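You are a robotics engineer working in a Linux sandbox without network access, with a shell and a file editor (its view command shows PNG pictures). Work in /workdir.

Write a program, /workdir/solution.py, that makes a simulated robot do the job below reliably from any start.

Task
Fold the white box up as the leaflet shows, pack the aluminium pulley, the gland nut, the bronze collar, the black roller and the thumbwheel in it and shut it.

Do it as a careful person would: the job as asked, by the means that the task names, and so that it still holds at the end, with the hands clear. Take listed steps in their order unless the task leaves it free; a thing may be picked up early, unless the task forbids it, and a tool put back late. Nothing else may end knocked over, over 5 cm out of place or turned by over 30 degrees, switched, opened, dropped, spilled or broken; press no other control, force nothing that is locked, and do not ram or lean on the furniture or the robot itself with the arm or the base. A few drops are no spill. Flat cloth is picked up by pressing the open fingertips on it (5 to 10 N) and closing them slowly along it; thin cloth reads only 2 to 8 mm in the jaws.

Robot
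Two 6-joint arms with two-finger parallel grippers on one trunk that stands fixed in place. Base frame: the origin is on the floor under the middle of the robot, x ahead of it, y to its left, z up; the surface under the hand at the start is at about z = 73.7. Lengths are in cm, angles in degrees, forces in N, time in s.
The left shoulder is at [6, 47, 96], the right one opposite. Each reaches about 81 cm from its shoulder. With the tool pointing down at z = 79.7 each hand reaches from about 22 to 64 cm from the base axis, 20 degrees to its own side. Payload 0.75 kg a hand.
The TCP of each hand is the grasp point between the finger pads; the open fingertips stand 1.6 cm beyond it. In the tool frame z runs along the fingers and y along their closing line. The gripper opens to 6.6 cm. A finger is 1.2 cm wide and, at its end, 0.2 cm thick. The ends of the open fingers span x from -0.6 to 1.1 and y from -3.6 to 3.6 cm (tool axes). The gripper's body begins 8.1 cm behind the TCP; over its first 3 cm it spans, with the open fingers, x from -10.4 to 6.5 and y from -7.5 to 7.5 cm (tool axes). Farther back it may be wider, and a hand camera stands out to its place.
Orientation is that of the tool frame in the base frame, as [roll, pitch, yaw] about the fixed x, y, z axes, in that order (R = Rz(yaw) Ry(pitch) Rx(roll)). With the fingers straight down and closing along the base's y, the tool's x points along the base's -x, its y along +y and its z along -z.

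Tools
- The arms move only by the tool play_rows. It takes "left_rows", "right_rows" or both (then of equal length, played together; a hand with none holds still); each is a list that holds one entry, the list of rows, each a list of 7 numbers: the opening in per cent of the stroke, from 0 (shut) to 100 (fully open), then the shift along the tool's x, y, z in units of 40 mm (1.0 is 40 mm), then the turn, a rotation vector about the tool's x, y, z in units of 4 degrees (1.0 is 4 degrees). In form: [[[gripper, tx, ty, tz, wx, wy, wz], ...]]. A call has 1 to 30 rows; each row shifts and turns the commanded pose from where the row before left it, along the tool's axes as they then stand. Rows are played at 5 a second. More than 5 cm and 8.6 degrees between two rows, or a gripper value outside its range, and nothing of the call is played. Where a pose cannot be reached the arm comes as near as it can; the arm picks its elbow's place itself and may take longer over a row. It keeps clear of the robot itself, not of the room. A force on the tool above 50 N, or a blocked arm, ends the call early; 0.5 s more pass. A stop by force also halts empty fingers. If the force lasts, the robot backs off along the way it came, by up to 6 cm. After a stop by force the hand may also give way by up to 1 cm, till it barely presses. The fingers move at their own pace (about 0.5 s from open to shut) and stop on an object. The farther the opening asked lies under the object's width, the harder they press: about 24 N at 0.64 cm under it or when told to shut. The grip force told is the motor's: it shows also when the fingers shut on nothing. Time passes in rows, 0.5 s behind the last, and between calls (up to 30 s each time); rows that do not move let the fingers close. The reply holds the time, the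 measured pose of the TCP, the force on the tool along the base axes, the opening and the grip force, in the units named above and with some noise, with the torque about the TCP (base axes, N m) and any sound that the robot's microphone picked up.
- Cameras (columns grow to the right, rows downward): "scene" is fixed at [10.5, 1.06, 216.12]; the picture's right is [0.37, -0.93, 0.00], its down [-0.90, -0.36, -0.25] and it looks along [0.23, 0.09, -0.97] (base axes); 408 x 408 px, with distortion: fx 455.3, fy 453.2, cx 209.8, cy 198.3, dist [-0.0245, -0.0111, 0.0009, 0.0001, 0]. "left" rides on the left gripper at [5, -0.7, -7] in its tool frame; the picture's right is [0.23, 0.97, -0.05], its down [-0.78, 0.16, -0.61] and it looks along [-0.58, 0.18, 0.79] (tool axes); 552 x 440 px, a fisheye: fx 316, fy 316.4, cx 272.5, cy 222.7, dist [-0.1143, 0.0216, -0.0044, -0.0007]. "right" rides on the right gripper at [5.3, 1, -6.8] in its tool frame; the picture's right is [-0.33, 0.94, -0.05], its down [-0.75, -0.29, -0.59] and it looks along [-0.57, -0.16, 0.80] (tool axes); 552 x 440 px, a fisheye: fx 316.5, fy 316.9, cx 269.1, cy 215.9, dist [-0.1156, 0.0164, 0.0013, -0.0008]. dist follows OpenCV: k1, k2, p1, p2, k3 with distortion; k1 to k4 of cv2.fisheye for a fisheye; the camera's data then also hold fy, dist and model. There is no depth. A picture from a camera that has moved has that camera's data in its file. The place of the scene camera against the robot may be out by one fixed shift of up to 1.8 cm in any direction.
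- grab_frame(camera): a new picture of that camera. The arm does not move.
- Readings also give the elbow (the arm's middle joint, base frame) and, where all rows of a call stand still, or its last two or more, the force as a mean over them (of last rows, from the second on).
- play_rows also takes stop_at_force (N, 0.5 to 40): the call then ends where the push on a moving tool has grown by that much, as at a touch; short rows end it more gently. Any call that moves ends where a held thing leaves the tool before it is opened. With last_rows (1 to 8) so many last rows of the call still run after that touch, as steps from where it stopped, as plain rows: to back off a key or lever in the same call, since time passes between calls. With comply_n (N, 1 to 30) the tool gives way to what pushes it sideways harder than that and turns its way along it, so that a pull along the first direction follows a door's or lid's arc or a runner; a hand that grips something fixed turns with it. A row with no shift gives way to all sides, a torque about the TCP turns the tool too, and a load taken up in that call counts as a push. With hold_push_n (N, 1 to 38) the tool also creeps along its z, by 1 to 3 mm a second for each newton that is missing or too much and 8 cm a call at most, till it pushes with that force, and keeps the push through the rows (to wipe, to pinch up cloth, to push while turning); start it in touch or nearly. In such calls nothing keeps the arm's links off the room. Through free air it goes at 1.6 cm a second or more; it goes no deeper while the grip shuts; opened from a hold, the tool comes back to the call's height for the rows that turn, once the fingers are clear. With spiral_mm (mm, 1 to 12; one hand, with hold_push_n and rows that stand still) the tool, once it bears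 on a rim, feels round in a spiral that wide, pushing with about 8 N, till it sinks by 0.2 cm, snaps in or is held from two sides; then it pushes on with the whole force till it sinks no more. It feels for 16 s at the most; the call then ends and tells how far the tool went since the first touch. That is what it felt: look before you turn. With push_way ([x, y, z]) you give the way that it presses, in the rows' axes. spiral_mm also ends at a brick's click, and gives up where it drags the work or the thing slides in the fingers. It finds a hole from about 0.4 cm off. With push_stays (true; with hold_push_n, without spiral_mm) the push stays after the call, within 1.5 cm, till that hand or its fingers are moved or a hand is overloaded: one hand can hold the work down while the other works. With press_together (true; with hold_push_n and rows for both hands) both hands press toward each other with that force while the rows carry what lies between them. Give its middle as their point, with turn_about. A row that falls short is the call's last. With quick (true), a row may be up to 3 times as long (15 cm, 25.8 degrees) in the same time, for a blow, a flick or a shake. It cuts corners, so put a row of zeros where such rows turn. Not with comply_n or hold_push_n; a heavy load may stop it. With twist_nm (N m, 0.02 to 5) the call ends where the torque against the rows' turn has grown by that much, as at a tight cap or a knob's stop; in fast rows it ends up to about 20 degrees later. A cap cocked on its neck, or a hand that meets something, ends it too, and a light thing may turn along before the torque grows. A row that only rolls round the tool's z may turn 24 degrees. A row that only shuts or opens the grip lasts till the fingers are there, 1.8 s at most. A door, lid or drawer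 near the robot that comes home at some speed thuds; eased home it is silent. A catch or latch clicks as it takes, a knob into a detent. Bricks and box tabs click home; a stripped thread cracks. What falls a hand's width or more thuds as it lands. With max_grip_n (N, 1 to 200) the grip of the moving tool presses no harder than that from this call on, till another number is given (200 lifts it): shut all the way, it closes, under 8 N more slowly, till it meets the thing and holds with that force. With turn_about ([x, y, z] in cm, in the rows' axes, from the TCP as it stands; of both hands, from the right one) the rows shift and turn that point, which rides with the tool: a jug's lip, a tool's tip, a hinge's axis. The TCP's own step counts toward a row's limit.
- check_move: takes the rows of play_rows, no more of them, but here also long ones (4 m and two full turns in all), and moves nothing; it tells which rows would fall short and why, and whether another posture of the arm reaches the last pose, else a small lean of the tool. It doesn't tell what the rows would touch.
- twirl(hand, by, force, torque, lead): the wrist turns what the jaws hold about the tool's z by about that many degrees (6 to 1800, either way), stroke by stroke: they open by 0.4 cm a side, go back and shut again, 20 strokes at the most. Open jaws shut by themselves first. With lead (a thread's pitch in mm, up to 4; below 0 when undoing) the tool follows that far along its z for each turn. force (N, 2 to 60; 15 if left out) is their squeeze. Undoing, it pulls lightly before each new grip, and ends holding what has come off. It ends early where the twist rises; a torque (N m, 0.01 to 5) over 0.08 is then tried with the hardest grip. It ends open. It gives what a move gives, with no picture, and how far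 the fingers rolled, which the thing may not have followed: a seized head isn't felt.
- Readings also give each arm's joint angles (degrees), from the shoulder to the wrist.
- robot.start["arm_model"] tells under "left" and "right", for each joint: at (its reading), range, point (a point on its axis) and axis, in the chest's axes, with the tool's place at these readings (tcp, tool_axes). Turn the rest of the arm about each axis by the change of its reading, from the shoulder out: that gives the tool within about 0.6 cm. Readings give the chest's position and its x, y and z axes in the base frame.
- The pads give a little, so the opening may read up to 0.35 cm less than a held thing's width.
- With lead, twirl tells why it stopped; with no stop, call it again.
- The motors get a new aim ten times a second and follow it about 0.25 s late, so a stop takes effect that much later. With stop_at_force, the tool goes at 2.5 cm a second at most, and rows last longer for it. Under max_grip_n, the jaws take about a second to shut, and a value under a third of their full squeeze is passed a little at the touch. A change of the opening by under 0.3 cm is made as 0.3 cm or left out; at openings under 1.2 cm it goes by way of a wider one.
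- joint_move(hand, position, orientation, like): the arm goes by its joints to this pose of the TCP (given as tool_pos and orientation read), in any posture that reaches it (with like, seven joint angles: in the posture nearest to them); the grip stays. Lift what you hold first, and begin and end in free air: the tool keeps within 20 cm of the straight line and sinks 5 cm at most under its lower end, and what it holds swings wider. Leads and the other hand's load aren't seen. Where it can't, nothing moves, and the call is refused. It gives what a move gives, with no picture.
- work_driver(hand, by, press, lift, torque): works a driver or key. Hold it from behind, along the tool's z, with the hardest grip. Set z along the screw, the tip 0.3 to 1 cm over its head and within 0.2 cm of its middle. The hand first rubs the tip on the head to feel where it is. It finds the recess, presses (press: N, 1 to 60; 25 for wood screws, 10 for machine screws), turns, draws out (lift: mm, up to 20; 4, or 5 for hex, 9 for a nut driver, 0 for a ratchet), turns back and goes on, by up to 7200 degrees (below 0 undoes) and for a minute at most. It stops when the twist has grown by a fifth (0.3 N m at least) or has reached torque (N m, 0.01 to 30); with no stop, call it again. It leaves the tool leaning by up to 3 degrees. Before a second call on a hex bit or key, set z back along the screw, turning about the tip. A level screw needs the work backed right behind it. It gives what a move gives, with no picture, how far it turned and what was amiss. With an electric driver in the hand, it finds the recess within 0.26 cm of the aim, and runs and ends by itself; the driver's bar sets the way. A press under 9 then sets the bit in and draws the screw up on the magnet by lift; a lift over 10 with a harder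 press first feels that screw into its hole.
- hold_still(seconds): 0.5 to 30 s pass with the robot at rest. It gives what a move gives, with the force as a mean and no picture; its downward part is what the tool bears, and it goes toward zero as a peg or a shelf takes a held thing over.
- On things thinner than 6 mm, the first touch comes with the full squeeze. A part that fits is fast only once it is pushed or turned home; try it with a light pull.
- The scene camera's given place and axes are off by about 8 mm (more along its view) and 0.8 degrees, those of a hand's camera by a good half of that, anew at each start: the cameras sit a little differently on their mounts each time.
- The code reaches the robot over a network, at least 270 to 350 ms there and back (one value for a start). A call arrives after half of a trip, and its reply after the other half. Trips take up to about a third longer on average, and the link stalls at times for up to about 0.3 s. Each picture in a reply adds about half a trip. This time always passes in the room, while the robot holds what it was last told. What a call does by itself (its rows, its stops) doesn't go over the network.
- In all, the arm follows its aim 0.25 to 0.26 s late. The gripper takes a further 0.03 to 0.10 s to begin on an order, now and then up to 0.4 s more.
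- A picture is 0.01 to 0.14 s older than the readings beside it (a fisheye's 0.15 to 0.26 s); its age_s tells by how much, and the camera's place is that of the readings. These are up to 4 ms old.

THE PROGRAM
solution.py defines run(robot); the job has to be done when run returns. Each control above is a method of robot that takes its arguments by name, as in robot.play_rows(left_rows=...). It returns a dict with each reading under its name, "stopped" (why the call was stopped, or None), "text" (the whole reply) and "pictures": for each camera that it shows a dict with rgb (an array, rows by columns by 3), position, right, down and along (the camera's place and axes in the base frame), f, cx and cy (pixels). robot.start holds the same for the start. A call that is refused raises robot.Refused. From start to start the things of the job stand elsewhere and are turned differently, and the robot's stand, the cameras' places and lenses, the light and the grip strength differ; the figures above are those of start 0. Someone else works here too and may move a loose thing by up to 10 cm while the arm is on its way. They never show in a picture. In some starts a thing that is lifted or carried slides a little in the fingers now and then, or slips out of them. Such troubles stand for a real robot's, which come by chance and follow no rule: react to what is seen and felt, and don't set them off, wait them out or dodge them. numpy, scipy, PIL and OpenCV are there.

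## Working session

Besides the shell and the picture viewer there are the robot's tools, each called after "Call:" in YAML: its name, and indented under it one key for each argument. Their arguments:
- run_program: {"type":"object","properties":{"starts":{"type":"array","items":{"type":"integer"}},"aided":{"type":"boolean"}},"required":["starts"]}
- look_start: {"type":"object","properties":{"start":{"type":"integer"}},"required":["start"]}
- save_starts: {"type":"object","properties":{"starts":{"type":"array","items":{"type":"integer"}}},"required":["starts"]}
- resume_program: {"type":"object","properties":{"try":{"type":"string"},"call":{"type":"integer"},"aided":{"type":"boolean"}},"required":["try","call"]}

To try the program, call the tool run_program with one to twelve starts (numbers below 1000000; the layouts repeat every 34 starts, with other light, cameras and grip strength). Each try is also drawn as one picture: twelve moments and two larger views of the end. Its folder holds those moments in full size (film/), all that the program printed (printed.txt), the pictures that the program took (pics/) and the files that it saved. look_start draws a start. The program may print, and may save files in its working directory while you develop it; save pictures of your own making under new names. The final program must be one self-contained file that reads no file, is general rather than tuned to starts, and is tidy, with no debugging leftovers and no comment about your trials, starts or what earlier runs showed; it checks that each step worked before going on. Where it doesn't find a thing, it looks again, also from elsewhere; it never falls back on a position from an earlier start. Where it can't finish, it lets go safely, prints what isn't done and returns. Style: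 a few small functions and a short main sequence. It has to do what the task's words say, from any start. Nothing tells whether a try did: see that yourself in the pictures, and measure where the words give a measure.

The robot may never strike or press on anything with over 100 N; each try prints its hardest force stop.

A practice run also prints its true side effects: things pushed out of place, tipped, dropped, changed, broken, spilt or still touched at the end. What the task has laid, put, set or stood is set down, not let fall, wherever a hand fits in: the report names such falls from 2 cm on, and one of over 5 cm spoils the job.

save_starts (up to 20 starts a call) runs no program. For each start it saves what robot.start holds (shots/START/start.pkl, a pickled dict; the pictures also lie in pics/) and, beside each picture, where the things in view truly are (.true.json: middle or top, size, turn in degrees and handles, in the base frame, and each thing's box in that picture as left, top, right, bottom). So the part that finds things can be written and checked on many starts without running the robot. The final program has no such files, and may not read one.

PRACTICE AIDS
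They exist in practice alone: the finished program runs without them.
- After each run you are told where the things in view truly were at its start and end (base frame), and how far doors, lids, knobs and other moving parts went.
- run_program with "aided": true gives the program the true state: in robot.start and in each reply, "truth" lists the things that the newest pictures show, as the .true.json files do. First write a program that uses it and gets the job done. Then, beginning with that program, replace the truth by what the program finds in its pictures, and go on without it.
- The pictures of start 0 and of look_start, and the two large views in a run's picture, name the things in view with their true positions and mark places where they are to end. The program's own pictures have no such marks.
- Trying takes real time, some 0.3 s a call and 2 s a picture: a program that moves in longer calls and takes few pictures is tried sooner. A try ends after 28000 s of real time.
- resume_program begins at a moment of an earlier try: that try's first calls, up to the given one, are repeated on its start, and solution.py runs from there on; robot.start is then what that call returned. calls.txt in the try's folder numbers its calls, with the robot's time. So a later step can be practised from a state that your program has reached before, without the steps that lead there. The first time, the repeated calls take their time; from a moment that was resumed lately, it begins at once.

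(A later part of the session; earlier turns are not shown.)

```bash
cd /workdir && cat src/2box.py src/4job.py
```

```text
def mirrored(half):
    return half + [(-x, y) for x, y in half[::-1]]


def rim(corners, step=3):
    """Points round a polygon, at most a step apart."""
    return np.concatenate([np.linspace(a, b, int(np.linalg.norm(b - a) / step) + 1, endpoint=False)
                           for a, b in zip(np.array(corners), np.roll(corners, -1, axis=0))])


# The blank in cm from the middle of its floor, x away from the robot and y toward the lid.
# Each panel: its parent, a point on its crease, the way from the crease outward, its outline.
PANELS = {
    'floor': (None, None, None, mirrored([(10.15, -8.15), (10.15, 8.15)])),
    'front wall': ('floor', (0, -8.15), -Y, mirrored([(10.3, -13.25), (10.3, -8.15)])),
    'wall top': ('front wall', (0, -13.25), -Y, mirrored([(10.0, -13.93), (10.0, -13.25)])),
    'inner wall': ('wall top', (0, -13.93), -Y, mirrored(
        [(4.0, -18.85), (4.1, -19.1), (7.3, -19.1), (7.4, -18.85), (9.7, -18.85), (9.95, -13.93)])),
    'back wall': ('floor', (0, 8.15), Y, mirrored([(10.15, 8.15), (10.15, 13.26)])),
    'lid': ('back wall', (0, 13.26), Y, mirrored([(9.8, 13.26), (9.8, 28.58)])),
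    'flap': ('lid', (0, 28.58), Y, mirrored([(9.2, 28.58), (8.2, 32.8)])),
}
for name, s in (('near', -1), ('far', 1)):
    PANELS[name + ' side'] = ('floor', (10.15 * s, 0), s * X, [
        (s * x, y) for x, y in [(10.15, -7.83), (15.27, -7.83), (15.27, 7.83), (10.15, 7.83)]])
    PANELS[name + ' front ear'] = (name + ' side', (12.7 * s, -7.83), -Y, [
        (s * x, y) for x, y in [(10.4, -13.7), (14.1, -13.7), (15.1, -11.9), (15.1, -7.83), (10.4, -7.83)]])
    PANELS[name + ' back ear'] = (name + ' side', (12.7 * s, 7.83), Y, [
        (s * x, y) for x, y in [(10.4, 7.83), (15.1, 7.83), (15.1, 11.8), (14.1, 13.55), (10.4, 13.55)]])
    PANELS[name + ' wing'] = ('lid', (9.7 * s, 22.3), s * X, [
        (s * x, y) for x, y in [(9.7, 13.7), (11.5, 14.6), (13, 16.25), (14.1, 18.55), (14.1, 26.3), (9.7, 27.8)]])
OUTLINE = mirrored([
    (4.0, -18.85), (4.1, -19.1), (7.3, -19.1), (7.4, -18.85), (9.7, -18.85), (9.95, -13.7), (14.1, -13.7), (15.1, -11.9),
    (15.1, -7.83), (15.27, -7.83), (15.27, 7.83), (15.1, 7.83), (15.1, 11.8), (14.1, 13.55), (9.7, 13.55), (11.5, 14.6),
    (13, 16.25), (14.1, 18.55), (14.1, 26.3), (9.7, 27.8), (9.7, 28.58), (9.2, 28.58), (8.2, 32.8)])
HALF_CARD = 0.15
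RIMS = {name: rim([(x, y, 0) for x, y in panel[3]]) for name, panel in PANELS.items()}
CUTS = {name: points[cdist(points[:, :2], rim(OUTLINE, 0.1)).min(axis=1) < 0.1] for name in PANELS for points in [rim(RIMS[name], 0.7)]}


class Box:
    """Where the blank lies and how far each of its creases is folded, in degrees."""

    def __init__(self, middle, yaw):
        self.middle, self.yaw = np.array(middle, float), yaw
        self.way = 1.0 if np.cos(yaw) > 0 else -1.0
        self.lid_hand, self.front_hand = list(SIDE)[::int(self.way)]
        self.fold = {name: 0.0 for name in PANELS}

    def axes(self):
        return turn(Z, self.yaw) * [self.way, 1, 1]

    def at(self, point):
        return self.middle + np.asarray(point) @ self.axes().T

    def local(self, point):
        return (point - self.middle) @ self.axes()

    def folded(self, name, flat, **fold):
        """Points of a panel, given as they lie in the flat blank, in the floor's axes."""
        parent, crease, out, _ = PANELS[name]
        if parent is None:
            return np.asarray(flat, float)
        crease, angle = np.array([*crease, 0]), np.radians(fold.get(name, self.fold[name]))
        return self.folded(parent, crease + (flat - crease) @ turn((out[1], -out[0], 0), angle).T, **fold)

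    def faces(self):
        """For each panel: points round its rim, and its normal."""
        for name, rim in RIMS.items():
            points = self.at(self.folded(name, np.r_[rim, [rim[0] + Z]]))
            yield points[:-1], points[-1] - points[0]

    def points(self):
        return np.concatenate([points for points, _ in self.faces()])

    def cuts(self):
        """Points along the card's cut edges."""
        return self.at(np.concatenate([self.folded(name, points) for name, points in CUTS.items()]))

    def place(self):
        return np.array([*self.middle[:2], self.yaw])

    def moved(self, place, fold=()):
        """The same box at another place (x, y, yaw), with some folds changed."""
        box = copy.copy(self)
        box.middle, box.yaw, box.fold = np.array([*place[:2], self.middle[2]]), place[2], self.fold | dict(fold)
        return box


# Balls (middle in tool axes from the fingertips, radius) that cover the open gripper and its cameras.
HAND = np.array([(x, s * y, z, r) for x, y, z, r in [(0, 3.4, -0.5, 0.5), (-0.1, 3.8, -2, 0.9), (-0.3, 4.2, -4, 1.3),
                                                     (-0.5, 5.2, -8, 2.2), (0, 5.4, -11.2, 2.2)] for s in (1, -1)]
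                + [(4.8, 0, -9.2, 1.8), (-8, 0, -11.8, 3), (-4, 0, -13.5, 3), (0, 0, -15, 4), (0, 0, -21.5, 4.5)])
# First views of the table: the fingertips' x and y, and how far the fingers lean ahead and inward.
SURVEY = [(28, 46, -3, 0), (42, 44, 15, 0), (40, 18, 28, 10), (33, 15, 6, 12), (29, 14, -8, 8)]


def balls(path):
    return np.concatenate([to['tip'] + HAND[:, :3] @ to['R'].T for to in path]), np.tile(HAND[:, 3], len(path))


def gap(these, those):
    """The least distance between two sets of balls."""
    return (cdist(these[0], those[0]) - np.reshape(these[1], (-1, 1)) - those[1]).min()


def leaning(way, tilt):
    return way * sind(tilt) - Z * cosd(tilt)


def outward(hand, point):
    return unit((point - SHOULDER[hand]) * [1, 1, 0])


def nearer_hand(point):
    return 'left' if point[1] > 0 else 'right'


class Job:
    """The hands, and what their cameras have found of the box, the parts, the table and the leaflet."""

    def __init__(self, robot):
        self.robot, self.hands = robot, Hands(robot)
        self.camera = {hand: Camera(arm, self.picture(hand)) for hand, arm in self.hands.arm.items()}

    def picture(self, hand):
        return self.robot.grab_frame(camera=hand)['pictures'][hand]

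    def snap(self, hand, to):
        self.hands.go(hand, to)
        self.hands.open(hand)
        return self.camera[hand].view(self.picture(hand))

    def room(self, hand, path):
        """What a path has left, in cm, from each of the arm's limits, from the leaflet and from the robot's stand."""
        points, radii = balls(path)
        stand = ((points - [17.8, 0, 84]) @ np.array([X, unit([0.15, 0, 1])]).T).max(axis=1)
        return [*self.hands.arm[hand].slack(path), (self.leaflet.gap(points) - radii).min(), (stand - radii).min()]

    def survey_views(self):
        views = {}
        for hand, s in SIDE.items():
            self.hands.park(OTHER[hand])
            views[hand] = [self.snap(hand, dict(tip=np.array([x, s * y, 106.0]), R=frame([sind(ahead), -s * sind(inward), -1], -X)))
                           for x, y, ahead, inward in SURVEY]
            self.hands.park(hand)
        return views

    def close_poses(self, hand, count=6):
        """Poses that look at the blank from close by, with the arm's joints as different as they can be."""
        chance, arm, camera, poses = np.random.default_rng(0), self.hands.arm[hand], self.camera[hand], []
        for x, y, swing, tilt, roll in chance.uniform([-4, -5, -1, 5, -2.3], [4, 18, 1, 55, 2.3], (500, 5)):
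            target = self.box.at([x, y, 0])
            way = turn(Z, swing) @ outward(hand, target)
            R = frame(leaning(way, tilt), -way) @ turn(Z, roll)
            to = dict(tip=target - R @ (28 * camera.aim + camera.mount.place), R=R)
            if to['tip'][2] > target[2] + 11 and min(self.room(hand, [to])) > 3 and self.leaflet.gap(to['tip'][None]) > 18:
                poses.append((arm.joints_for(**to), to))
        chosen = poses[:1]
        while len(chosen) < min(count, len(poses)):
            chosen.append(max(poses, key=lambda pose: min(np.linalg.norm(pose[0] - q) for q, _ in chosen)))
        return [to for _, to in sorted(chosen, key=lambda pose: pose[0][5])]

    def study(self, views):
        for hand, own in views.items():
            if self.camera[hand].learn(own) < 0.7:
                raise Stuck(f'the {hand} camera does not show its fingers')
        return [self.camera[hand].read(view) for hand, own in views.items() for view in own]

    def survey(self):
        """Find everything on the table, and calibrate the arms against the flat blank."""
        taken, arms = self.survey_views(), self.hands.arm.values()
        views = self.study(taken)
        self.box = find_blank(views, 74)
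        errors, share = calibrate(arms, views, self.box, np.zeros(22), (40, 30, 20, 12, 6, 3))
        if share < 0.8:
            raise Stuck('the flat box is not to be seen')
        self.leaflet = Leaflet(views, self.box)
        for hand in SIDE:
            taken[hand] = taken[hand] + [self.snap(hand, to) for to in self.close_poses(hand)]
            self.hands.park(hand)
        calibrate(arms, self.study(taken), self.box, errors, (30, 15, 8, 4, 3, 3))
        self.leaflet, self.table = Leaflet(views, self.box), find_table(views, self.box)
        self.ground = self.box.middle[2] - HALF_CARD
        self.parts = find_parts(views, [48, 0, self.ground], (30, 62), 0.2)

    def lookout(self, hand, target, height):
        """The steepest view of a point from a height for which the hand has room."""
        camera, (tip, R) = self.camera[hand], self.hands.arm[OTHER[hand]].goal
        others = balls([dict(tip=tip, R=R)]), (self.box.points(), 0)

        def pose(tilt):
            R = frame(leaning(outward(hand, target), tilt), -X)
            sight = R @ camera.aim
            return dict(tip=target + sight * height / sight[2] - R @ camera.mount.place, R=R)
        return max(map(pose, range(0, 50, 5)),
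                   key=lambda to: min(2, *self.room(hand, [to]), *[gap(balls([to]), other) - 4 for other in others]))

    def view_of(self, hand, target, height):
        return self.camera[hand].read(self.snap(hand, self.lookout(hand, target, height)))

    def view_of_box(self, hand):
        return self.view_of(hand, self.box.at([0, 12 if hand == self.box.lid_hand else -2, 0]), 41)

    def look(self, hoped=()):
        """Find the box again with both hands' cameras, and whether some folds have come out as hoped."""
        views = []
        for hand in SIDE:
            self.hands.park(OTHER[hand])
            views.append(self.view_of_box(hand))
            self.hands.park(hand)
        loose = [name for name in ('near side', 'far side', 'back wall', 'lid') if self.box.fold[name]]
        guesses = [self.box.moved(self.box.place(), hoped)] + [self.box] * bool(hoped)
        self.box = max((track(views, self.leaflet, guess, loose, hoped) for guess in guesses), key=lambda fit: fit[1])[0]

    def glance(self, hand):
        """Find the box again while the other hand holds it."""
        before = self.box.middle
        self.box = track([self.view_of_box(hand)], self.leaflet, self.box)[0]
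        if np.linalg.norm(self.box.middle - before) > 1.5:
            raise Stuck('the box has moved')

    def find_part(self, name):
        """Look at a part from close by; if it is not where it was, look over the whole table."""
        for _ in range(2):
            if name in self.parts:
                spot = self.parts.pop(name)
                self.hands.park(OTHER[nearer_hand(spot)])
                self.parts |= find_parts([self.view_of(nearer_hand(spot), spot, 27)], spot, (12, 12), 0.33)
                if name in self.parts:
                    return self.parts[name]
            views = [self.camera[hand].read(view) for hand, own in self.survey_views().items() for view in own]
            self.parts |= find_parts(views, [48, 0, self.ground], (30, 62), 0.2)
        raise Stuck(f'the {name} is not to be seen')


def best_place(job, box, plan):
    """The nearest place for the box at which it and the paths of plan(box) have room, and how much they have."""
    shape = (box.points() - box.middle) @ box.axes()

    def room(place):
        trial = box.moved(place)
        points = trial.at(shape)
        return np.r_[np.ravel([job.room(*work) for work in plan(trial).items()]), job.leaflet.gap(points).min(),
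                     points[:, 0].min() - 12, job.table.inside(trial.at([[-4, -6, 0], [-4, 8, 0]]))]

    def settle(first):
        def cramp(d):
            left = room(here + d * scale)
            return np.r_[np.minimum(left - 2.2, 0), 3 * np.minimum(left - 0.8, 0), 0.04 * d]
        place = here + least_squares(cramp, first, ftol=0.01, x_scale=5).x * scale
        return place, room(place).min()
    here, scale = box.place(), np.array([1, 1, 0.05])
    best = here, room(here).min()
    for first in ([0, 0, 0], [0, -10, 6], [0, 10, -6], [0, -10, -6], [0, 10, 6]):
        if best[1] < 0.9:
            found = settle(first)
            best = found if found[1] > best[1] + 0.3 else best
    DEV['room'] = room(best[0])  # dev
    return best


def toward_box(box, hand):
    return -Y if hand == box.lid_hand else Y


def waypoint(box, point, z, x, grip=100, finger=0 * X, push=0 * X):
    """Puts the lowest corner of the fingertips, or of the pad on the side `finger`, at a point of the box."""
    A = box.axes()
    R = frame(A @ z, A @ x)
    corner = -0.49 * np.clip(R[2, 0] * 5, -1, 1) * R[:, 0] + np.sign(R[:, 1] @ A @ finger) * 0.033 * grip * R[:, 1]
    return dict(tip=box.at(point) - corner, R=R, grip=grip, push=A @ push)


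def hold_path(box, hand, spot, force=30):
    """Down from above until the fingertips press on a spot of the blank; steeper and wider between upright walls."""
    walled = box.fold['front wall'] > 45 and hand == box.front_hand
    distance = np.linalg.norm((box.at([*spot, 0]) - SHOULDER[hand])[:2])
    way, tilt = toward_box(box, hand), min(20 if walled else 38, np.interp(distance, [35, 54], [0, 38]))
    return [waypoint(box, [*spot, z], leaning(way, tilt), -way, grip=100 if walled else 50, push=-f * Z)
            for z, f in ((10, 0), (0.7, 0), (HALF_CARD, force))]
```

```bash
cd /workdir && cat src/6pack.py; cat mk.sh final.sh dev/cheat.py; ls dev
```

```text
PACKING_TILT = 18


def grasp_pose(spot, heading, tilt, height=0.0):
    """Fingers on both sides of a part at a spot, leaning toward a heading."""
    way = X * cosd(heading) + Y * sind(heading)
    return dict(tip=spot + (height + 0.35 + 0.49 * abs(sind(tilt))) * Z + 0.8 * sind(tilt) * way, R=frame(leaning(way, tilt), -way))


def heading_of(way):
    return np.degrees(np.arctan2(way[1], way[0]))


def best_heading(job, hand, name, spot, tilt):
    """The heading at which the open hand has room round a part at a spot on the table, or None."""
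    others = [(job.box.points(), 0.5)] + [([at + Z], PARTS[other][0] + 0.3) for other, at in job.parts.items() if other != name]

    def room(heading):
        path = [grasp_pose(spot, heading, tilt, height) for height in (0, 4, 9)]
        return min(1.5, *job.room(hand, path), *[gap(balls(path), other) for other in others])
    heading = max(heading_of(outward(hand, spot)) + np.array(sorted(range(-90, 91, 15), key=abs)), key=room)
    return heading if room(heading) > 0.2 else None


def carry_path(job, source, target, tilt):
    """Up from one grasp (spot and heading), just over whatever of the box lies between, and down to another."""
    line, points = np.linspace(np.r_[source], np.r_[target], 16), job.box.points()
    tops = (points[:, 2] - np.maximum(cdist(line[:, :2], points[:, :2]) - 9, 0)).max(axis=1, initial=job.ground)
    return ([grasp_pose(*source, tilt)] + [grasp_pose(p[:3], p[3], tilt, top + 3 - p[2]) for p, top in zip(line, tops)]
            + [grasp_pose(*target, tilt, 1.5), grasp_pose(*target, tilt)])


def move_part(job, hand, name, path):
    hands, arm = job.hands, job.hands.arm[hand]
    first, last = (to | dict(tip=to['tip'] + 9 * Z, grip=100) for to in (path[0], path[-1]))
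    hands.run_path(hand, [first, path[0] | dict(grip=100, pause=0), path[0] | dict(grip=0, pause=0.8)])
    if not -0.6 < arm.width - 2 * PARTS[name][0] < 1.3:
        raise Stuck(f'the {name} is not well between the fingers')
    hands.follow(hand, path[1:-1] + [path[-1] | dict(grip=0, pause=0.4)], step=2.5)
    hands.move(hand, grip=min(100, (arm.width + 1.1) / 0.066), wait=4)
    hands.move(hand, tip=last['tip'])


def work_area(job, plans):
    """The ground that the box and the low parts of the hands will sweep in some plans, each with its folds."""
    box, points = job.box, []
    for plan, result in plans:
        place = best_place(job, box, plan)[0]
        points += [box.moved(p).points() for p in np.linspace(box.place(), place, 3)]
        middles, radii = balls(sum(plan(box.moved(place)).values(), []))
        points.append(middles[middles[:, 2] - radii < job.ground + 3])
        box = box.moved(place, result)
    return Area(np.concatenate(points))


def set_aside(job, name, area):
    """Put a part down within easy reach and well clear of an area."""
    spot = job.find_part(name)
    hand, spots = nearer_hand(spot), level(job.ground, GRID[::4, ::4]).reshape(-1, 3)
    apart = cdist(spots, [SHOULDER[hand] * [1, 1, 0.77]] + [at for other, at in job.parts.items() if other != name])
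    spots = spots[(job.table.inside(spots) > 4.5) & (job.leaflet.gap(spots) > 7) & (apart.min(axis=1) > 7.5)
                  & (apart[:, 0] < 61) & (spots[:, 0] > 27)]
    spots = spots[np.argsort(np.maximum(area.inside(spots), -12) + 0.05 * np.linalg.norm(spots - spot, axis=1))]
    for tilt in (PACKING_TILT, 5, 30, -10, 42, -25):
        heading = best_heading(job, hand, name, spot, tilt)
        for target in spots[:40 * (heading is not None)]:
            end = best_heading(job, hand, name, target, tilt)
            if end is not None and min(job.room(hand, path := carry_path(job, (spot, heading), (target, end), tilt))) > 0.2:
                move_part(job, hand, name, path)
                job.parts[name] = target
                return job.hands.park(hand)
    raise Stuck(f'the {name} cannot be taken where it lies')


def make_room(job, plans, movable=PARTS):
    """Set parts aside and slide the box till the first of the plans can be carried out."""
    for _ in range(4):
        area, margin = work_area(job, plans[:1]), 4.5 + 0.2 * np.ptp(job.box.points()[:, 2])
        in_way = [name for name in movable if name in job.parts and area.inside([job.parts[name]]) > -margin]
        for name in in_way:
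            persist(job, set_aside, name, work_area(job, plans))
        place = best_place(job, job.box, plans[0][0])[0]
        if np.all(place == job.box.place()):
            return
        slide_box(job, place)
        job.look()


def persist(job, action, *details):
    """Try an action again, from parked hands, when it gets stuck."""
    for left in (3, 2, 1, 0):
        try:
            return action(job, *details)
        except Stuck as trouble:
            log('   STUCK', trouble)  # dev
            if not left:
                raise
            job.hands.retreat()
            job.look()


def seat(box, hand, name):
    return box.at([*PARTS[name][3], HALF_CARD]), heading_of(box.axes() @ toward_box(box, hand))


def packing_paths(box):
    return {hand: [grasp_pose(*seat(box, hand, name), PACKING_TILT, height) for name in PARTS
                   for height in (0, 19 if hand == box.lid_hand else 10)] for hand in SIDE}


def pack(job, name):
    spot = job.find_part(name)
    if best_heading(job, nearer_hand(spot), name, spot, PACKING_TILT) is None:
        set_aside(job, name, Area(job.box.points()))
        spot = job.find_part(name)
    hand = nearer_hand(spot)
    heading = best_heading(job, hand, name, spot, PACKING_TILT)
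    if heading is None:
        raise Stuck(f'the {name} cannot be taken where it lies')
    path = carry_path(job, (spot, heading), seat(job.box, hand, name), PACKING_TILT)
    move_part(job, hand, name, path)
    job.hands.play({hand: [path[-3]]})
    job.hands.park(hand)
    job.look()


def plan_of(step):
    return functools.partial(step_paths, step), step.result


def fold(job, step, attempt):
    hands, hand, name = job.hands, worker(step, job.box), step.panels[0]
    hands.run_path(OTHER[hand], step.hold(job.box, OTHER[hand]))
    job.glance(hand)
    hands.go(hand, step.path(job.box, name)[0])
    if step.work:
        step.work(job, name, attempt)
    else:
        hands.follow(hand, step.path(job.box, name))
    hands.park(hand)
    hands.let_go(OTHER[hand])


def carry_out(job, step, later=(), movable=PARTS):
    """Do a step of the leaflet, look at what came of it, and do it again if need be."""
    for attempt in range(5):
        try:
            make_room(job, [plan_of(s) for s in (step, *later)], movable)
            fold(job, step, attempt)
        except Stuck as trouble:
            log('   STUCK', trouble)  # dev
            job.hands.retreat()
        job.look(step.result)
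        if sum(job.box.fold[name] for name in step.panels) >= step.least:
            return
    raise Stuck(f'the {step.panels[-1]} does not stay folded')


def run(robot):
    job = Job(robot)
    try:
        job.survey()
        for i, step in enumerate(FOLDS):
            carry_out(job, step, FOLDS[i + 1:] + [SHUT])
        persist(job, make_room, [(packing_paths, {}), plan_of(SHUT)])
        for name in PARTS:
            persist(job, pack, name)
        carry_out(job, SHUT, movable=())
    except Stuck as trouble:
        job.hands.retreat()
        print(f'Not done: {trouble}.')
#!/bin/bash
cd /workdir; cat src/[1-9]*.py dev/devlog.py dev/wrap.py "$@" > solution.py && python -c "import ast;ast.parse(open('solution.py').read())"
#!/bin/bash
cd /workdir; cat src/[1-9]*.py | grep -v '# dev$' > solution.py && python -c "import ast;ast.parse(open('solution.py').read())"; grep -n 'DEV\|log(' solution.py | grep -v np.log; wc solution.py
def cheat(r, job, *a): job.box.fold.update({n: TRUTH[k] * (abs(TRUTH[k]) > 1.5) for n, k in true_names(job.box).items()})
wrap(Job, 'look', None, cheat)
arm.py
base0.py
box.py
cam.py
cheat.py
devlog.py
dry.py
e1.py
e10.py
e11.py
e12.py
e13.py
e14.py
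e15.py
e16.py
e17.py
e18.py
e19.py
e2.py
e20.py
e21.py
e22.py
e23.py
e2lib.py
e3.py
e4.py
e5.py
e6.py
e7.py
e8.py
e9.py
flat.py
kin.py
lid.py
p0.py
pack.py
see.py
steps.py
wrap.py
x0.py
x1.py
y0.py
y1.py
y2.py
y3.py
```

```bash
cd /workdir && cat src/3see.py
```

```text
CELL = 0.5
GRID = np.dstack(np.meshgrid(np.arange(0, 100, CELL), np.arange(-80, 80, CELL)))


def level(z, grid=GRID):
    return np.dstack([grid, np.full(grid.shape[:2], z)])


def blur(image, sigma):
    return cv2.GaussianBlur(image.astype(np.float32), (0, 0), sigma)


def disc(radius):
    return cv2.getStructuringElement(cv2.MORPH_ELLIPSE, (2 * radius + 1,) * 2)


def sample(image, pixels):
    return cv2.remap(image, pixels.astype(np.float32), None, cv2.INTER_LINEAR)


def fill(shape, polygons):
    mask = np.zeros(shape[:2], np.uint8)
    for polygon in polygons:
        cv2.fillPoly(mask, [np.round(polygon * 16).astype(np.int32)], 1, shift=4)
    return mask


def strokes(lines, step):
    """Short pieces, as pairs of points, spread along some lines."""
    return np.array([[a + (b - a) * t, a + (b - a) * (t + 0.01)] for a, b in np.array(lines, float)
                     for n in [int(np.linalg.norm(b - a) / step)] for t in (np.arange(n) + 0.5) / max(n, 1)])


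def split(values):
    """The medians of the two groups that some values fall into."""
    low, high = np.percentile(values, [5, 80])
    for _ in range(5):
        middle = (low + high) / 2
        low, high = np.median(values[values <= middle]), np.median(values[values >= middle])
    return low, high


class View:
    """A fisheye picture and where it was taken from."""

    def __init__(self, picture):
        self.rgb, self.place = blur(picture['rgb'], 0.7), np.array(picture['position'])
        self.axes = Rot.from_matrix(np.column_stack([picture[k] for k in ('right', 'down', 'along')])).as_matrix()
        self.focal, self.centre = (picture['f'], picture['fy']), (picture['cx'], picture['cy'])
        self.lens = [*picture['dist'][::-1], 1]
        self.light, self.grey = self.rgb[..., :2].max(axis=2) + 3, self.rgb[..., 2] + 3
        self.tint = np.log(self.light / self.grey)

    def pixels(self, points):
        p = (points - self.place) @ self.axes
        r = np.hypot(p[..., 0], p[..., 1]) + 1e-9
        t = np.minimum(np.arctan2(r, p[..., 2]), 1.4)
        return p[..., :2] * (t * np.polyval(self.lens, t * t) / r)[..., None] * self.focal + self.centre

    def silhouette(self, faces):
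        """The pixels that the white faces of the box cover."""
        faces = [points + HALF_CARD * normal * np.sign(normal @ (self.place - points[0])) for points, normal in faces]
        pixels = self.pixels(np.concatenate(faces))
        return fill(self.card.shape, np.split(pixels, np.cumsum([len(face) for face in faces])[:-1]))

    def edges(self, pieces, reach):
        """Which pieces of an outline have an edge near them, those edges' pixels, and their normals."""
        a, b = self.pixels(pieces).transpose(1, 0, 2)
        normal = (b - a)[:, ::-1] * [-1, 1] / (np.linalg.norm(b - a, axis=1)[:, None] + 1e-9)
        steps = np.arange(-reach - 2, reach + 2.1, 0.5)
        across = a[:, None] + normal[:, None] * steps[:, None]
        grey, card = sample(self.grey, across), sample(self.card, across)
        drop = np.maximum(grey[:, 3:-5] - grey[:, 5:-3], 0)
        score = drop * (card[:, :-8] > 0.3) * (card[:, 8:] < -0.3)
        weight = drop ** 2 * (np.abs(np.arange(drop.shape[1]) - score.argmax(axis=1)[:, None]) <= 3) + 1e-9
        found = score.max(axis=1) > 4
        return found, (a + normal * (weight @ steps[4:-4] / weight.sum(axis=1))[:, None])[found], normal[found]


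def align(views, arrange, values, reaches):
    """Fit the values with which arrange(values) lays an outline on the edges in the views."""
    for reach in reaches:
        pieces = arrange(values)
        edges = [view.edges(pieces, reach) for view in views]

        def misfit(x):
            points = arrange(x)[:, 0]
            return np.concatenate([np.sum((view.pixels(points[found]) - edge) * normal, axis=1)
                                   for view, (found, edge, normal) in zip(views, edges)])
        miss, unity = misfit(values), np.eye(len(values))
        slope, step = np.array([misfit(values + 0.001 * e) - miss for e in unity]) / 0.001, 0 * values
        for _ in range(8):
            weighted = slope / ((reach / 5) ** 2 + (miss + step @ slope) ** 2) / 2
            step = -np.linalg.solve(weighted @ slope.T + unity, weighted @ miss + values)
        values = values + step
    miss = misfit(values)
    DEV['miss'] = miss, edges  # dev
    return values, np.mean(np.abs(np.append(miss, 9)) < 1.5)


class Camera:
    """A hand's camera: how it sits behind the fingers, and what card and wood look like to it."""

    def __init__(self, arm, picture):
        self.arm, self.mount = arm, View(picture)
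        tip, R = arm.pose()
        self.given = self.mount.place, self.mount.axes = (self.mount.place - tip) @ R, R.T @ self.mount.axes
        self.aim = unit(self.mount.axes @ [0, -sind(35), cosd(35)] - 1.5 * unit(self.mount.place))

    def view(self, picture):
        view = View(picture)
        R = view.axes @ self.given[1].T
        view.camera, view.q = self, solve_joints(self.arm.hand, view.place - R @ self.given[0], R)
        return view

    def learn(self, views):
        """The open fingers are what stays dark in most of the views."""
        brightest = np.percentile([view.light for view in views], 75, axis=0).astype(np.float32)
        dark, bright = split(brightest[::4, ::4])
        fingers = np.sign(0.6 * dark + 0.4 * bright - brightest)
        self.clear = cv2.erode((fingers < 0).astype(np.float32), disc(3))
        self.bright = bright
        self.card, self.wood = split(np.concatenate([v.tint[v.light > 0.5 * bright][::7] for v in views]))
        self.wood_rgb = np.median(np.concatenate([v.rgb[(v.light > 0.5 * bright) & (np.abs(v.tint - self.wood) < 0.05)][::7] for v in views]), axis=0)
        corner, edge = np.array([0.49, self.arm.width / 2, 0]), -0.98 * X
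        lines = np.array([[corner + [0.54, 1.36, -2.7], corner + 0.19 * Y], [corner, corner + edge],
                          [corner + edge, corner + edge + [-1.62, 0.45, -4.5]]])
        pieces = strokes(np.r_[lines, lines[:, ::-1] * [1, -1, 1]], 0.15)
        self.mount.grey, self.mount.card = -brightest, fingers

        def arrange(x):
            self.mount.place, self.mount.axes = self.given[0] + 0.4 * x[:3], rotmat(0.006 * x[3:]) @ self.given[1]
            return pieces
        return align([self.mount], arrange, np.zeros(6), (25, 20, 12, 8, 4, 3))[1]

    def locate(self, view):
        """Put a view where the calibrated arm held the camera."""
        tip, R = self.arm.pose(view.q)
        view.place, view.axes = tip + R @ self.mount.place, R @ self.mount.axes

    def read(self, view):
        """Mark each pixel from 1 (card) through 0 (unknown) to -1 (something else), and the card's dark cut edges."""
        white = np.clip(((self.card + self.wood) / 2 - view.tint) * 4 / (self.wood - self.card), -1, 1)
        lit = np.clip((view.light / self.bright - np.where(white > 0, 0.35, 0.15)) * 10, 0, 1)
        view.card = (white * lit * self.clear).astype(np.float32)
        darker = 1 - view.light / cv2.morphologyEx(view.light, cv2.MORPH_CLOSE, disc(4))
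        view.cut = blur(np.clip(darker / 0.15 - 0.6, 0, 1) * self.clear, 1.5)
        self.locate(view)
        return view


def match(maps, shape, border, yaws, leeway):
    """The place (x, y, yaw) at which a shape lies on card and its border off card in some maps of the table."""
    best = []
    for yaw in yaws:
        inner, outer = (fill((161, 161), [np.array(p) @ turn(Z, yaw)[:2, :2].T / CELL + 80]) for p in (shape, border))
        template = 2.0 * inner - cv2.dilate(inner, disc(6)) * outer
        score = sum(cv2.dilate(s, disc(leeway)) + 0.2 * s for s in (cv2.filter2D(m, -1, template, borderType=0) for m in maps))
        best.append((score.max(), *GRID.reshape(-1, 2)[score.argmax()], yaw))
    return max(best)[1:]


def find_blank(views, height):
    maps = [np.minimum(sample(view.card, view.pixels(level(height))), GRID[..., 0] < 66) for view in views]
    x, y, yaw = match(maps, OUTLINE, mirrored([(40, -40), (40, 40)]), np.radians(np.arange(-90, 270, 6)), 6)
    return Box([x, y, height], yaw)


def calibrate(arms, views, box, errors, reaches):
    """Fit both arms' errors and the blank's place to the blank's outline in the views."""
    outline = np.array([(x, y, HALF_CARD) for x, y in OUTLINE])
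    pieces, middle, yaw = strokes(list(zip(outline, np.roll(outline, -1, axis=0))), 0.4), box.middle, box.yaw

    def arrange(x):
        box.middle, box.yaw = middle + 5 * x[:3], yaw + 0.2 * x[3]
        for arm, own in zip(arms, x[4:].reshape(2, -1)):
            arm.adjust(own)
        for view in views:
            view.camera.locate(view)
        return box.middle + pieces @ turn(Z, box.yaw).T
    values, share = align(views, arrange, np.r_[np.zeros(4), errors], reaches)
    return values[4:], share


class Leaflet:
    """The leaflet's stand, which the hands and the box keep clear of."""

    def __init__(self, views, box):
        ground = level(box.middle[2])
        card = sum(sample(view.card * (1 - view.silhouette(box.faces())), view.pixels(ground)) for view in views)
        x, y, yaw = match([np.clip(card, -1, 1)], mirrored([(2, -21), (2, 21)]), [(-5, -24), (2, -24), (2, 24), (-5, 24)],
                          np.radians(np.arange(-70, 71, 2)), 0)
        self.axes = turn(Z, yaw)
        self.foot = [x, y, box.middle[2]] - 2 * self.axes[:, 0]

    def gap(self, points):
        x, y, z = ((points - self.foot) @ self.axes).T
        beyond = np.array([0.45 * z - 0.89 * x, np.abs(y) - 21, z - 27])
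        return np.linalg.norm(np.maximum(beyond, 0), axis=0) + np.minimum(beyond.max(axis=0), 0)

    def mask(self, view):
        corners = [(x, y, z) for x, z in ((-0.7, 0), (13, 28), (21, 0)) for y in np.linspace(-22, 22, 5)]
        hull = cv2.convexHull(view.pixels(self.foot + corners @ self.axes.T).astype(np.float32))
        return fill(view.card.shape, [hull[:, 0]])


def mosaic(views, points, show):
    """The mean of show(colours) over the views, on a level grid of points; colours are logarithms against the wood."""
    total, weights = 0, 0.05
    for view in views:
        pixels, away = view.pixels(points), np.linalg.norm(points - view.place, axis=2)
        weight = sample(view.camera.clear, pixels) * (40 * (view.place[2] - points[0, 0, 2]) / away ** 2) ** 3
        total = total + weight[..., None] * show(np.log((sample(view.rgb, pixels) + 10) / (view.camera.wood_rgb + 10)))
        weights = weights + weight[..., None]
    return total / weights


class Area:
    """The convex piece of ground that some points span."""

    def __init__(self, points):
        self.hull = cv2.convexHull(points[:, :2].astype(np.float32))

    def inside(self, points):
        return np.array([cv2.pointPolygonTest(self.hull, (p[0], p[1]), True) for p in points])


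def find_table(views, box):
    r, g, b = mosaic(views, level(box.middle[2]), lambda colours: colours + 1).transpose(2, 0, 1) - 1
    wood = (np.abs(r - g) < 0.12) & (np.abs(g - b) < 0.2) & (g > -0.6) & (GRID[..., 0] < 85)
    return Area(GRID[cv2.morphologyEx(wood.astype(np.uint8), cv2.MORPH_OPEN, disc(8)) > 0])


# For each part: the radii of its top face's rim and of its hole, its colour against the wood, and its seat in the box.
PARTS = {
    'gland nut': (1.75, 0.82, (0, 0, -0.3), (-4.4, 4.1)),
    'bronze collar': (1.35, 0.9, (0, -0.25, -0.35), (4.4, 4.1)),
    'black roller': (2.07, 0.37, (-0.8, -0.6, -0.3), (4.4, -3.7)),
    'thumbwheel': (1.77, 0.35, (0, -1, -0.9), (-4.4, -3.7)),
    'aluminium pulley': (2.52, 0.5, (0, 0.2, 0.45), (0, 0.2)),
}
PART_HEIGHT = 1.8


def with_edges(colours):
    """Colours followed by their edges, which are vectors at twice the edge's direction."""
    dy, dx = np.gradient(colours, axis=(0, 1))
    edges = np.sum((dx + 1j * dy) ** 2, axis=2)
    edges /= cv2.dilate(np.abs(edges), disc(1)) + 0.005
    return np.dstack([colours, edges.real, edges.imag])


def find_parts(views, middle, span, least):
    """Where the parts' rims, holes and colours show within a span round a point of the ground."""
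    x, y = np.meshgrid(*[np.arange(-s - 3, s + 3, 0.15) for s in span])
    points = middle + level(PART_HEIGHT, np.dstack([x, y]))
    picture, offsets = mosaic(views, points, with_edges), np.add.outer(*np.outer([1j, 1], np.arange(-20, 21) * 0.15)) + 1e-9

    def ring(radius):
        weight = np.exp(-((np.abs(offsets) - radius) / 0.12) ** 2)
        return weight / weight.sum()

    def roundness(radius):
        kernel = ring(radius) * offsets / offsets.conj()
        return np.maximum(cv2.filter2D(picture[..., 3], -1, kernel.real) + cv2.filter2D(picture[..., 4], -1, kernel.imag), 0)

    def score(outer, hole, colour, _):
        off = cv2.filter2D(picture[..., :3], -1, ring((outer + hole) / 2)) - colour
        return np.cbrt(roundness(outer) ** 2 * roundness(hole)) / (1 + 2 * off.var(axis=2) + 0.3 * off.mean(axis=2) ** 2)
    scores, found = np.array([score(*part) for part in PARTS.values()]), {}
    DEV['scores'] = scores.copy(), points, roundness  # dev
    while scores.max() > least:
        k, i, j = np.unravel_index(scores.argmax(), scores.shape)
        found[list(PARTS)[k]] = points[i, j] - PART_HEIGHT * Z
        scores[k] = scores[:, np.hypot(x - x[i, j], y - y[i, j]) < 3] = 0
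    return found


def track(views, leaflet, box, loose=(), doubtful=()):
    """The box moved, and its loose panels turned, till its silhouettes cover the most card and the least else."""
    cards = [view.card * (1 - leaflet.mask(view)) for view in views]
    names = list(dict.fromkeys([*doubtful, *loose]))
    place, angles = box.place(), np.array([box.fold[name] for name in names])

    def posed(x):
        return box.moved(place + x[:3] * [1, 1, 0.06], zip(names, angles + 8 * x[3:]))

    @functools.cache
    def score(*x):
        trial = posed(np.array(x))
        faces, cuts = list(trial.faces()), trial.cuts()
        return sum(card[view.silhouette(faces) > 0].sum() + 25 * sample(view.cut, view.pixels(cuts[None])).sum()
                   for view, card in zip(views, cards)) - 10 * np.abs(x).sum()

    def best(x, way, steps):
        return max((x + step * way for step in [0, *steps]), key=lambda x: score(*x))
    ways = list(np.eye(3 + len(names)))
    ways += [ways[3 + names.index(PANELS[name][0])] - 1.25 * way for name, way in zip(names, ways[3:]) if PANELS[name][0] in names]
    x = 0 * ways[0]
    for step in [2] * 3 + [1, 1, 0.5, 0.5, 0.25, 0.25, 0.25, 0.125, 0.125, 0.0625, 0.0625]:
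        for i, way in enumerate(ways):
            if step == 2 and 3 <= i < 3 + len(doubtful):
                x = best(x, way, (np.arange(-48, 113, 4) - angles[i - 3]) / 8 - x[i])
            x = best(x, way, [-step, step] if step < 2 else [-4, -2, 2, 4])
    return posed(x), score(*x)
```

```bash
cd /workdir && cat dev/devlog.py dev/wrap.py; cat tmp/ed.py; cat sum.py
```

```text
import pickle
np.set_printoptions(precision=2, suppress=True, linewidth=220)
SHORT = {'left side': 'Ls', 'right side': 'Rs', 'left front ear': 'Lfe', 'right front ear': 'Rfe', 'left back ear': 'Lbe', 'right back ear': 'Rbe', 'front wall': 'F', 'wall top': 'T', 'inner wall': 'I', 'back wall': 'B', 'lid': 'Lid', 'left lid wing': 'Lw', 'right lid wing': 'Rw', 'lid flap': 'Fl'}
TRUTH = {}
NCALL = [0]
def log(*a):
    with open('log.txt', 'a') as f: print(*a, file=f)
DEV = {}
PIV = {'Ls': (-10.15, 0), 'Rs': (10.15, 0), 'F': (0, -8.15), 'B': (0, 8.15)}
def truth(reply):
    P, yaws, b = [], [], None
    for t in reply.get('truth') or []:
        n = t['name']
        if n == 'white box': b = t; P.append((0, 0, *t['centre'][:2])); yaws.append(t['yaw'])
        elif n[10:] in SHORT:
            k = SHORT[n[10:]]; TRUTH[k] = t['now']
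            if k in PIV: P.append((*PIV[k], *t['pivot'][:2]))
            if k == 'Lid' and abs(TRUTH.get('B', 0)) < 2: P.append((0, 13.26, *t['pivot'][:2]))
            if k == 'Fl' and abs(TRUTH.get('B', 0)) + abs(TRUTH.get('Lid', 0)) < 2: P.append((0, 28.58, *t['pivot'][:2]))
        elif 'white' not in n: DEV[n] = t
    if b:
        P = np.array(P); u = (P[:, 0] + 1j * P[:, 1]) * np.exp(1j * np.radians(b['yaw'])); v = P[:, 2] + 1j * P[:, 3]
        d = np.angle(np.sum(np.conj(u - u.mean()) * (v - v.mean())) + 33); c = v.mean() - u.mean() * np.exp(1j * d)
        TRUTH['box'] = (round(float(c.real), 1), round(float(c.imag), 1), b['centre'][2], round(float(b['yaw'] + np.degrees(d)), 1), b['tilt'])
    return ' '.join(f'{k}={v}' if k == 'box' else f'{k}={round(v)}' for k, v in TRUTH.items() )
LAST = ['']
ORIGIN = np.zeros(3)
def vec(v, d=2): return '[' + ' '.join(f'{x:.{d}f}' for x in v) + ']'
def dev_reply(H, r):
    DEV['H'] = H
    extra = [l[:130] for l in r['text'].split('\n') if not l.startswith(('left_', 'right_', 'chest', 'time_s', 'left joints', 'right joints'))]
    extra += [f'{k}={r[k]}' for k in r if k not in ('text','truth','stopped','pictures','time_s','arm_model') and not k.startswith(('left', 'right', 'chest'))]
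    extra = [e for e in extra if e.strip() and 'stops so far' not in e]
    t = truth(r); parts = []
    for h, a in H.arm.items():
        p = a.pose()[0]
        if np.linalg.norm(p - getattr(a, 'shown', 0)) > 0.15:
            parts.append(f"{h[0]}{vec((p-DEV['box'].middle)@DEV['box'].axes() if 'box' in DEV else p,1)} e{vec(p-a.goal[0])} F{vec(a.force,0)} w{a.width:.1f}"); a.shown = p; a.shown_goal = a.goal
    if not DEV.get('quiet') or extra or r['stopped']: log(f"{r['time_s']:.0f}", *parts, ' '.join(w for w in t.replace(', ', ',').split() if w not in LAST[0].replace(', ', ',').split()), r['stopped'] or '', *extra); LAST[0] = t
    with open('rec.pkl', 'ab') as f:
        pickle.dump(dict(t=r['time_s'], truth=dict(TRUTH), **{h: dict(q=a.q, cmd=a.command, aim=a.aim, lean=a.lean.copy(), push=a.push, pose=a.pose(), goal=a.goal, F=a.force, M=r[h + '_wrist_torque'], w=a.width, gf=r[h + '_grip_force']) for h, a in H.arm.items()}), f)

import time, traceback
def clock(): return f"{DEV['H'].reply['time_s']:.0f}" if 'H' in DEV else '0'
def true_names(box):
    a, b = ('near', 'far') if box.way > 0 else ('far', 'near')
    return {n.replace('lid wing', 'wing').replace('lid flap', 'flap').replace('left', a).replace('right', b): k for n, k in SHORT.items()}
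def mine(p, yaw=0):
    t, m = DEV['frames']; d = m[2] - np.radians(t[3])
    return np.r_[m[:2] + turn(Z, d)[:2, :2] @ (np.array(p[:2]) - t[:2]), np.radians(yaw) + d]
def compare(job):
    b = DEV['box'] = job.box; o = 'box' + vec(b.place() * [1, 1, 57.3], 1)
    if 'frames' in DEV:
        e = b.place() - mine(TRUTH['box'], TRUTH['box'][3]); e[2] = (np.degrees(e[2]) + 180) % 360 - 180
        o += ' err' + vec(e, 1)
    return o + ' ' + ' '.join(f"{k}={b.fold[n]:.0f}" + (f"/{TRUTH[k]:.0f}" if k in TRUTH else '') for n, k in true_names(b).items()
                              if abs(b.fold[n] - TRUTH.get(k, b.fold[n])) > 7 or n in DEV.get('panels', ()) or n in ('back wall', 'lid') and b.fold[n])
def wrap(owner, name, before=None, after=None):
    f = owner[name] if isinstance(owner, dict) else getattr(owner, name)
    def g(*a, **k):
        if before: before(*a, **k)
        t = time.process_time(); r = f(*a, **k); DEV['cpu'] = f'cpu{time.process_time() - t:.1f}'
        if after: after(r, *a, **k)
        return r
    if isinstance(owner, dict): owner[name] = g
    else: setattr(owner, name, g)
def dev_picture(self, hand):
    r = self.robot.grab_frame(camera=hand); truth(r); DEV['pic'] = DEV.get('pic', 0) + 1
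    DEV.setdefault('pics', []).append((hand, r['pictures'][hand]))
    return r['pictures'][hand]
Job.picture = dev_picture
def save(kind, job, **more):
    if DEV.get('dry'): return
    state = {k: v for k, v in job.__dict__.items() if k not in ('robot', 'hands', 'camera')}
    pics = [(h, dict(p, rgb=cv2.imencode('.png', p['rgb'])[1])) for h, p in DEV.pop('pics', [])]
    with open('looks.pkl', 'ab') as f:
        pickle.dump(plain(dict(kind=kind, t=clock(), state=state, pics=pics, truth=dict(TRUTH), things={n: DEV[n] for n in PARTS if n in DEV}, frames=DEV.get('frames'), **more)), f)
def plain(o):
    if isinstance(o, dict): return {k: plain(v) for k, v in o.items()}
    if isinstance(o, (list, tuple)): return type(o)(plain(v) for v in o)
    if type(o).__name__ in ('Box', 'Leaflet', 'Area', 'Camera', 'Arm', 'View'): return {'__class__': type(o).__name__, **plain({k: v for k, v in o.__dict__.items() if not (type(o).__name__ == 'View' and np.ndim(v) > 1 and len(v) > 9)})}
    return o
def after_survey(r, job):
    if 'box' in TRUTH:
        truth(job.robot.grab_frame(camera='scene')); DEV['frames'] = TRUTH['box'], job.box.place()
    log('##', clock(), 'survey', compare(job), TRUTH.get('box'), f'z {job.box.middle[2]:.2f} rms {np.median(np.abs(DEV.get("miss", [[0]])[0])):.2f}', 'leaf', vec(job.leaflet.foot, 0), DEV['cpu'], *[part(job, n) for n in job.parts])
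    save('survey', job, camera=job.camera)
def part(job, n):
    return n.split()[-1] + vec(job.parts[n][:2], 0) + ('e' + vec(job.parts[n][:2] - mine(DEV[n]['centre'])[:2], 1) if 'frames' in DEV and n in DEV else '')
def before_look(job, *a, **k): DEV['before'] = job.box.moved(job.box.place()); DEV['quiet'] = 1
def after_look(kind):
    def f(r, job, *a, **k):
        DEV['quiet'] = DEV.get('dry'); log('##', clock(), kind, f"p{DEV.get('pic')}", compare(job), DEV['cpu'], DEV.pop('note', '')); save(kind, job, before=DEV['before'], args=a)
    return f
def after_part(r, job, n, *a):
    log('##', clock(), 'part', part(job, n) if n in job.parts else n, DEV['cpu'], DEV.pop('note', '')); save('part', job, name=n)
def before_step(job, step, *a, **k): DEV['panels'] = step.panels; log('###', clock(), 'STEP', step.panels[0])
G = globals()
wrap(Job, 'survey', lambda job: DEV.update(quiet=1), after_survey)
wrap(Job, 'look', before_look, after_look('look'))
wrap(Job, 'glance', before_look, after_look('glance'))
wrap(Job, 'find_part', None, after_part)
wrap(G, 'carry_out', before_step)
wrap(G, 'slide_box', lambda job, place: log('##', clock(), 'slide', vec(place * [1, 1, 57.3], 1), f"room {DEV['room'].min():.1f}"))
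wrap(G, 'move_part', lambda job, hand, name, path: log('##', clock(), 'move', name, hand, vec(path[0]['tip'], 0), vec(path[-1]['tip'], 0), f"tilt {np.degrees(np.arccos(-path[0]['R'][2, 2])):.0f}"))
real_run = run
def run(robot):
    truth(robot.start)
    try: real_run(robot)
    except Exception: log('## CRASH', traceback.format_exc()); print(traceback.format_exc()[-600:])
    log('###', clock(), 'END')
import re
def sub(f,a,b):
    s=open('/workdir/'+f).read(); assert s.count(a)==1,(f,s.count(a),a[:60]); open('/workdir/'+f,'w').write(s.replace(a,b))
def redef(f,name,new):
    s=open('/workdir/'+f).read(); m=re.search(r'^( *)(def|class) '+name+r'\b.*?\n(?=\n*(?:\Z|(?!\1 ) *\S))',s,re.M|re.S); assert m,name
    open('/workdir/'+f,'w').write(s[:m.start()]+(new.strip('\n')+'\n' if new else '')+(s[m.end():] if new else s[m.end():].lstrip('\n')))
import sys,glob,re,collections
for d in sorted(glob.glob(f'/workdir/runs/{sys.argv[1]}_start*'),key=lambda d:int(re.findall(r'start(\d+)',d)[0])):
    o=[]
    for l in open(d+'/log.txt'):
        w=l.split()
        if 'STEP' in l: o.append(' '+''.join(x[0] for x in w[3:])+':')
        elif 'STUCK' in l: o.append('('+re.sub(r'stopped in row \d+ |\(the readings.*?\)|; the comm.*|the force on the tool passed its limit at|the arm was |the |hand|[()]','',l[9:].strip())[:44].replace('  ',' ')+')')
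        elif l.startswith('## '): o.append({'slide':'s','glance':'F','move':'m','CRASH':'CRASH'}.get(w[2] if w[1]!='CRASH' else 'CRASH',''))
    print(re.findall(r'start(\d+)',d)[0],''.join(o))
```

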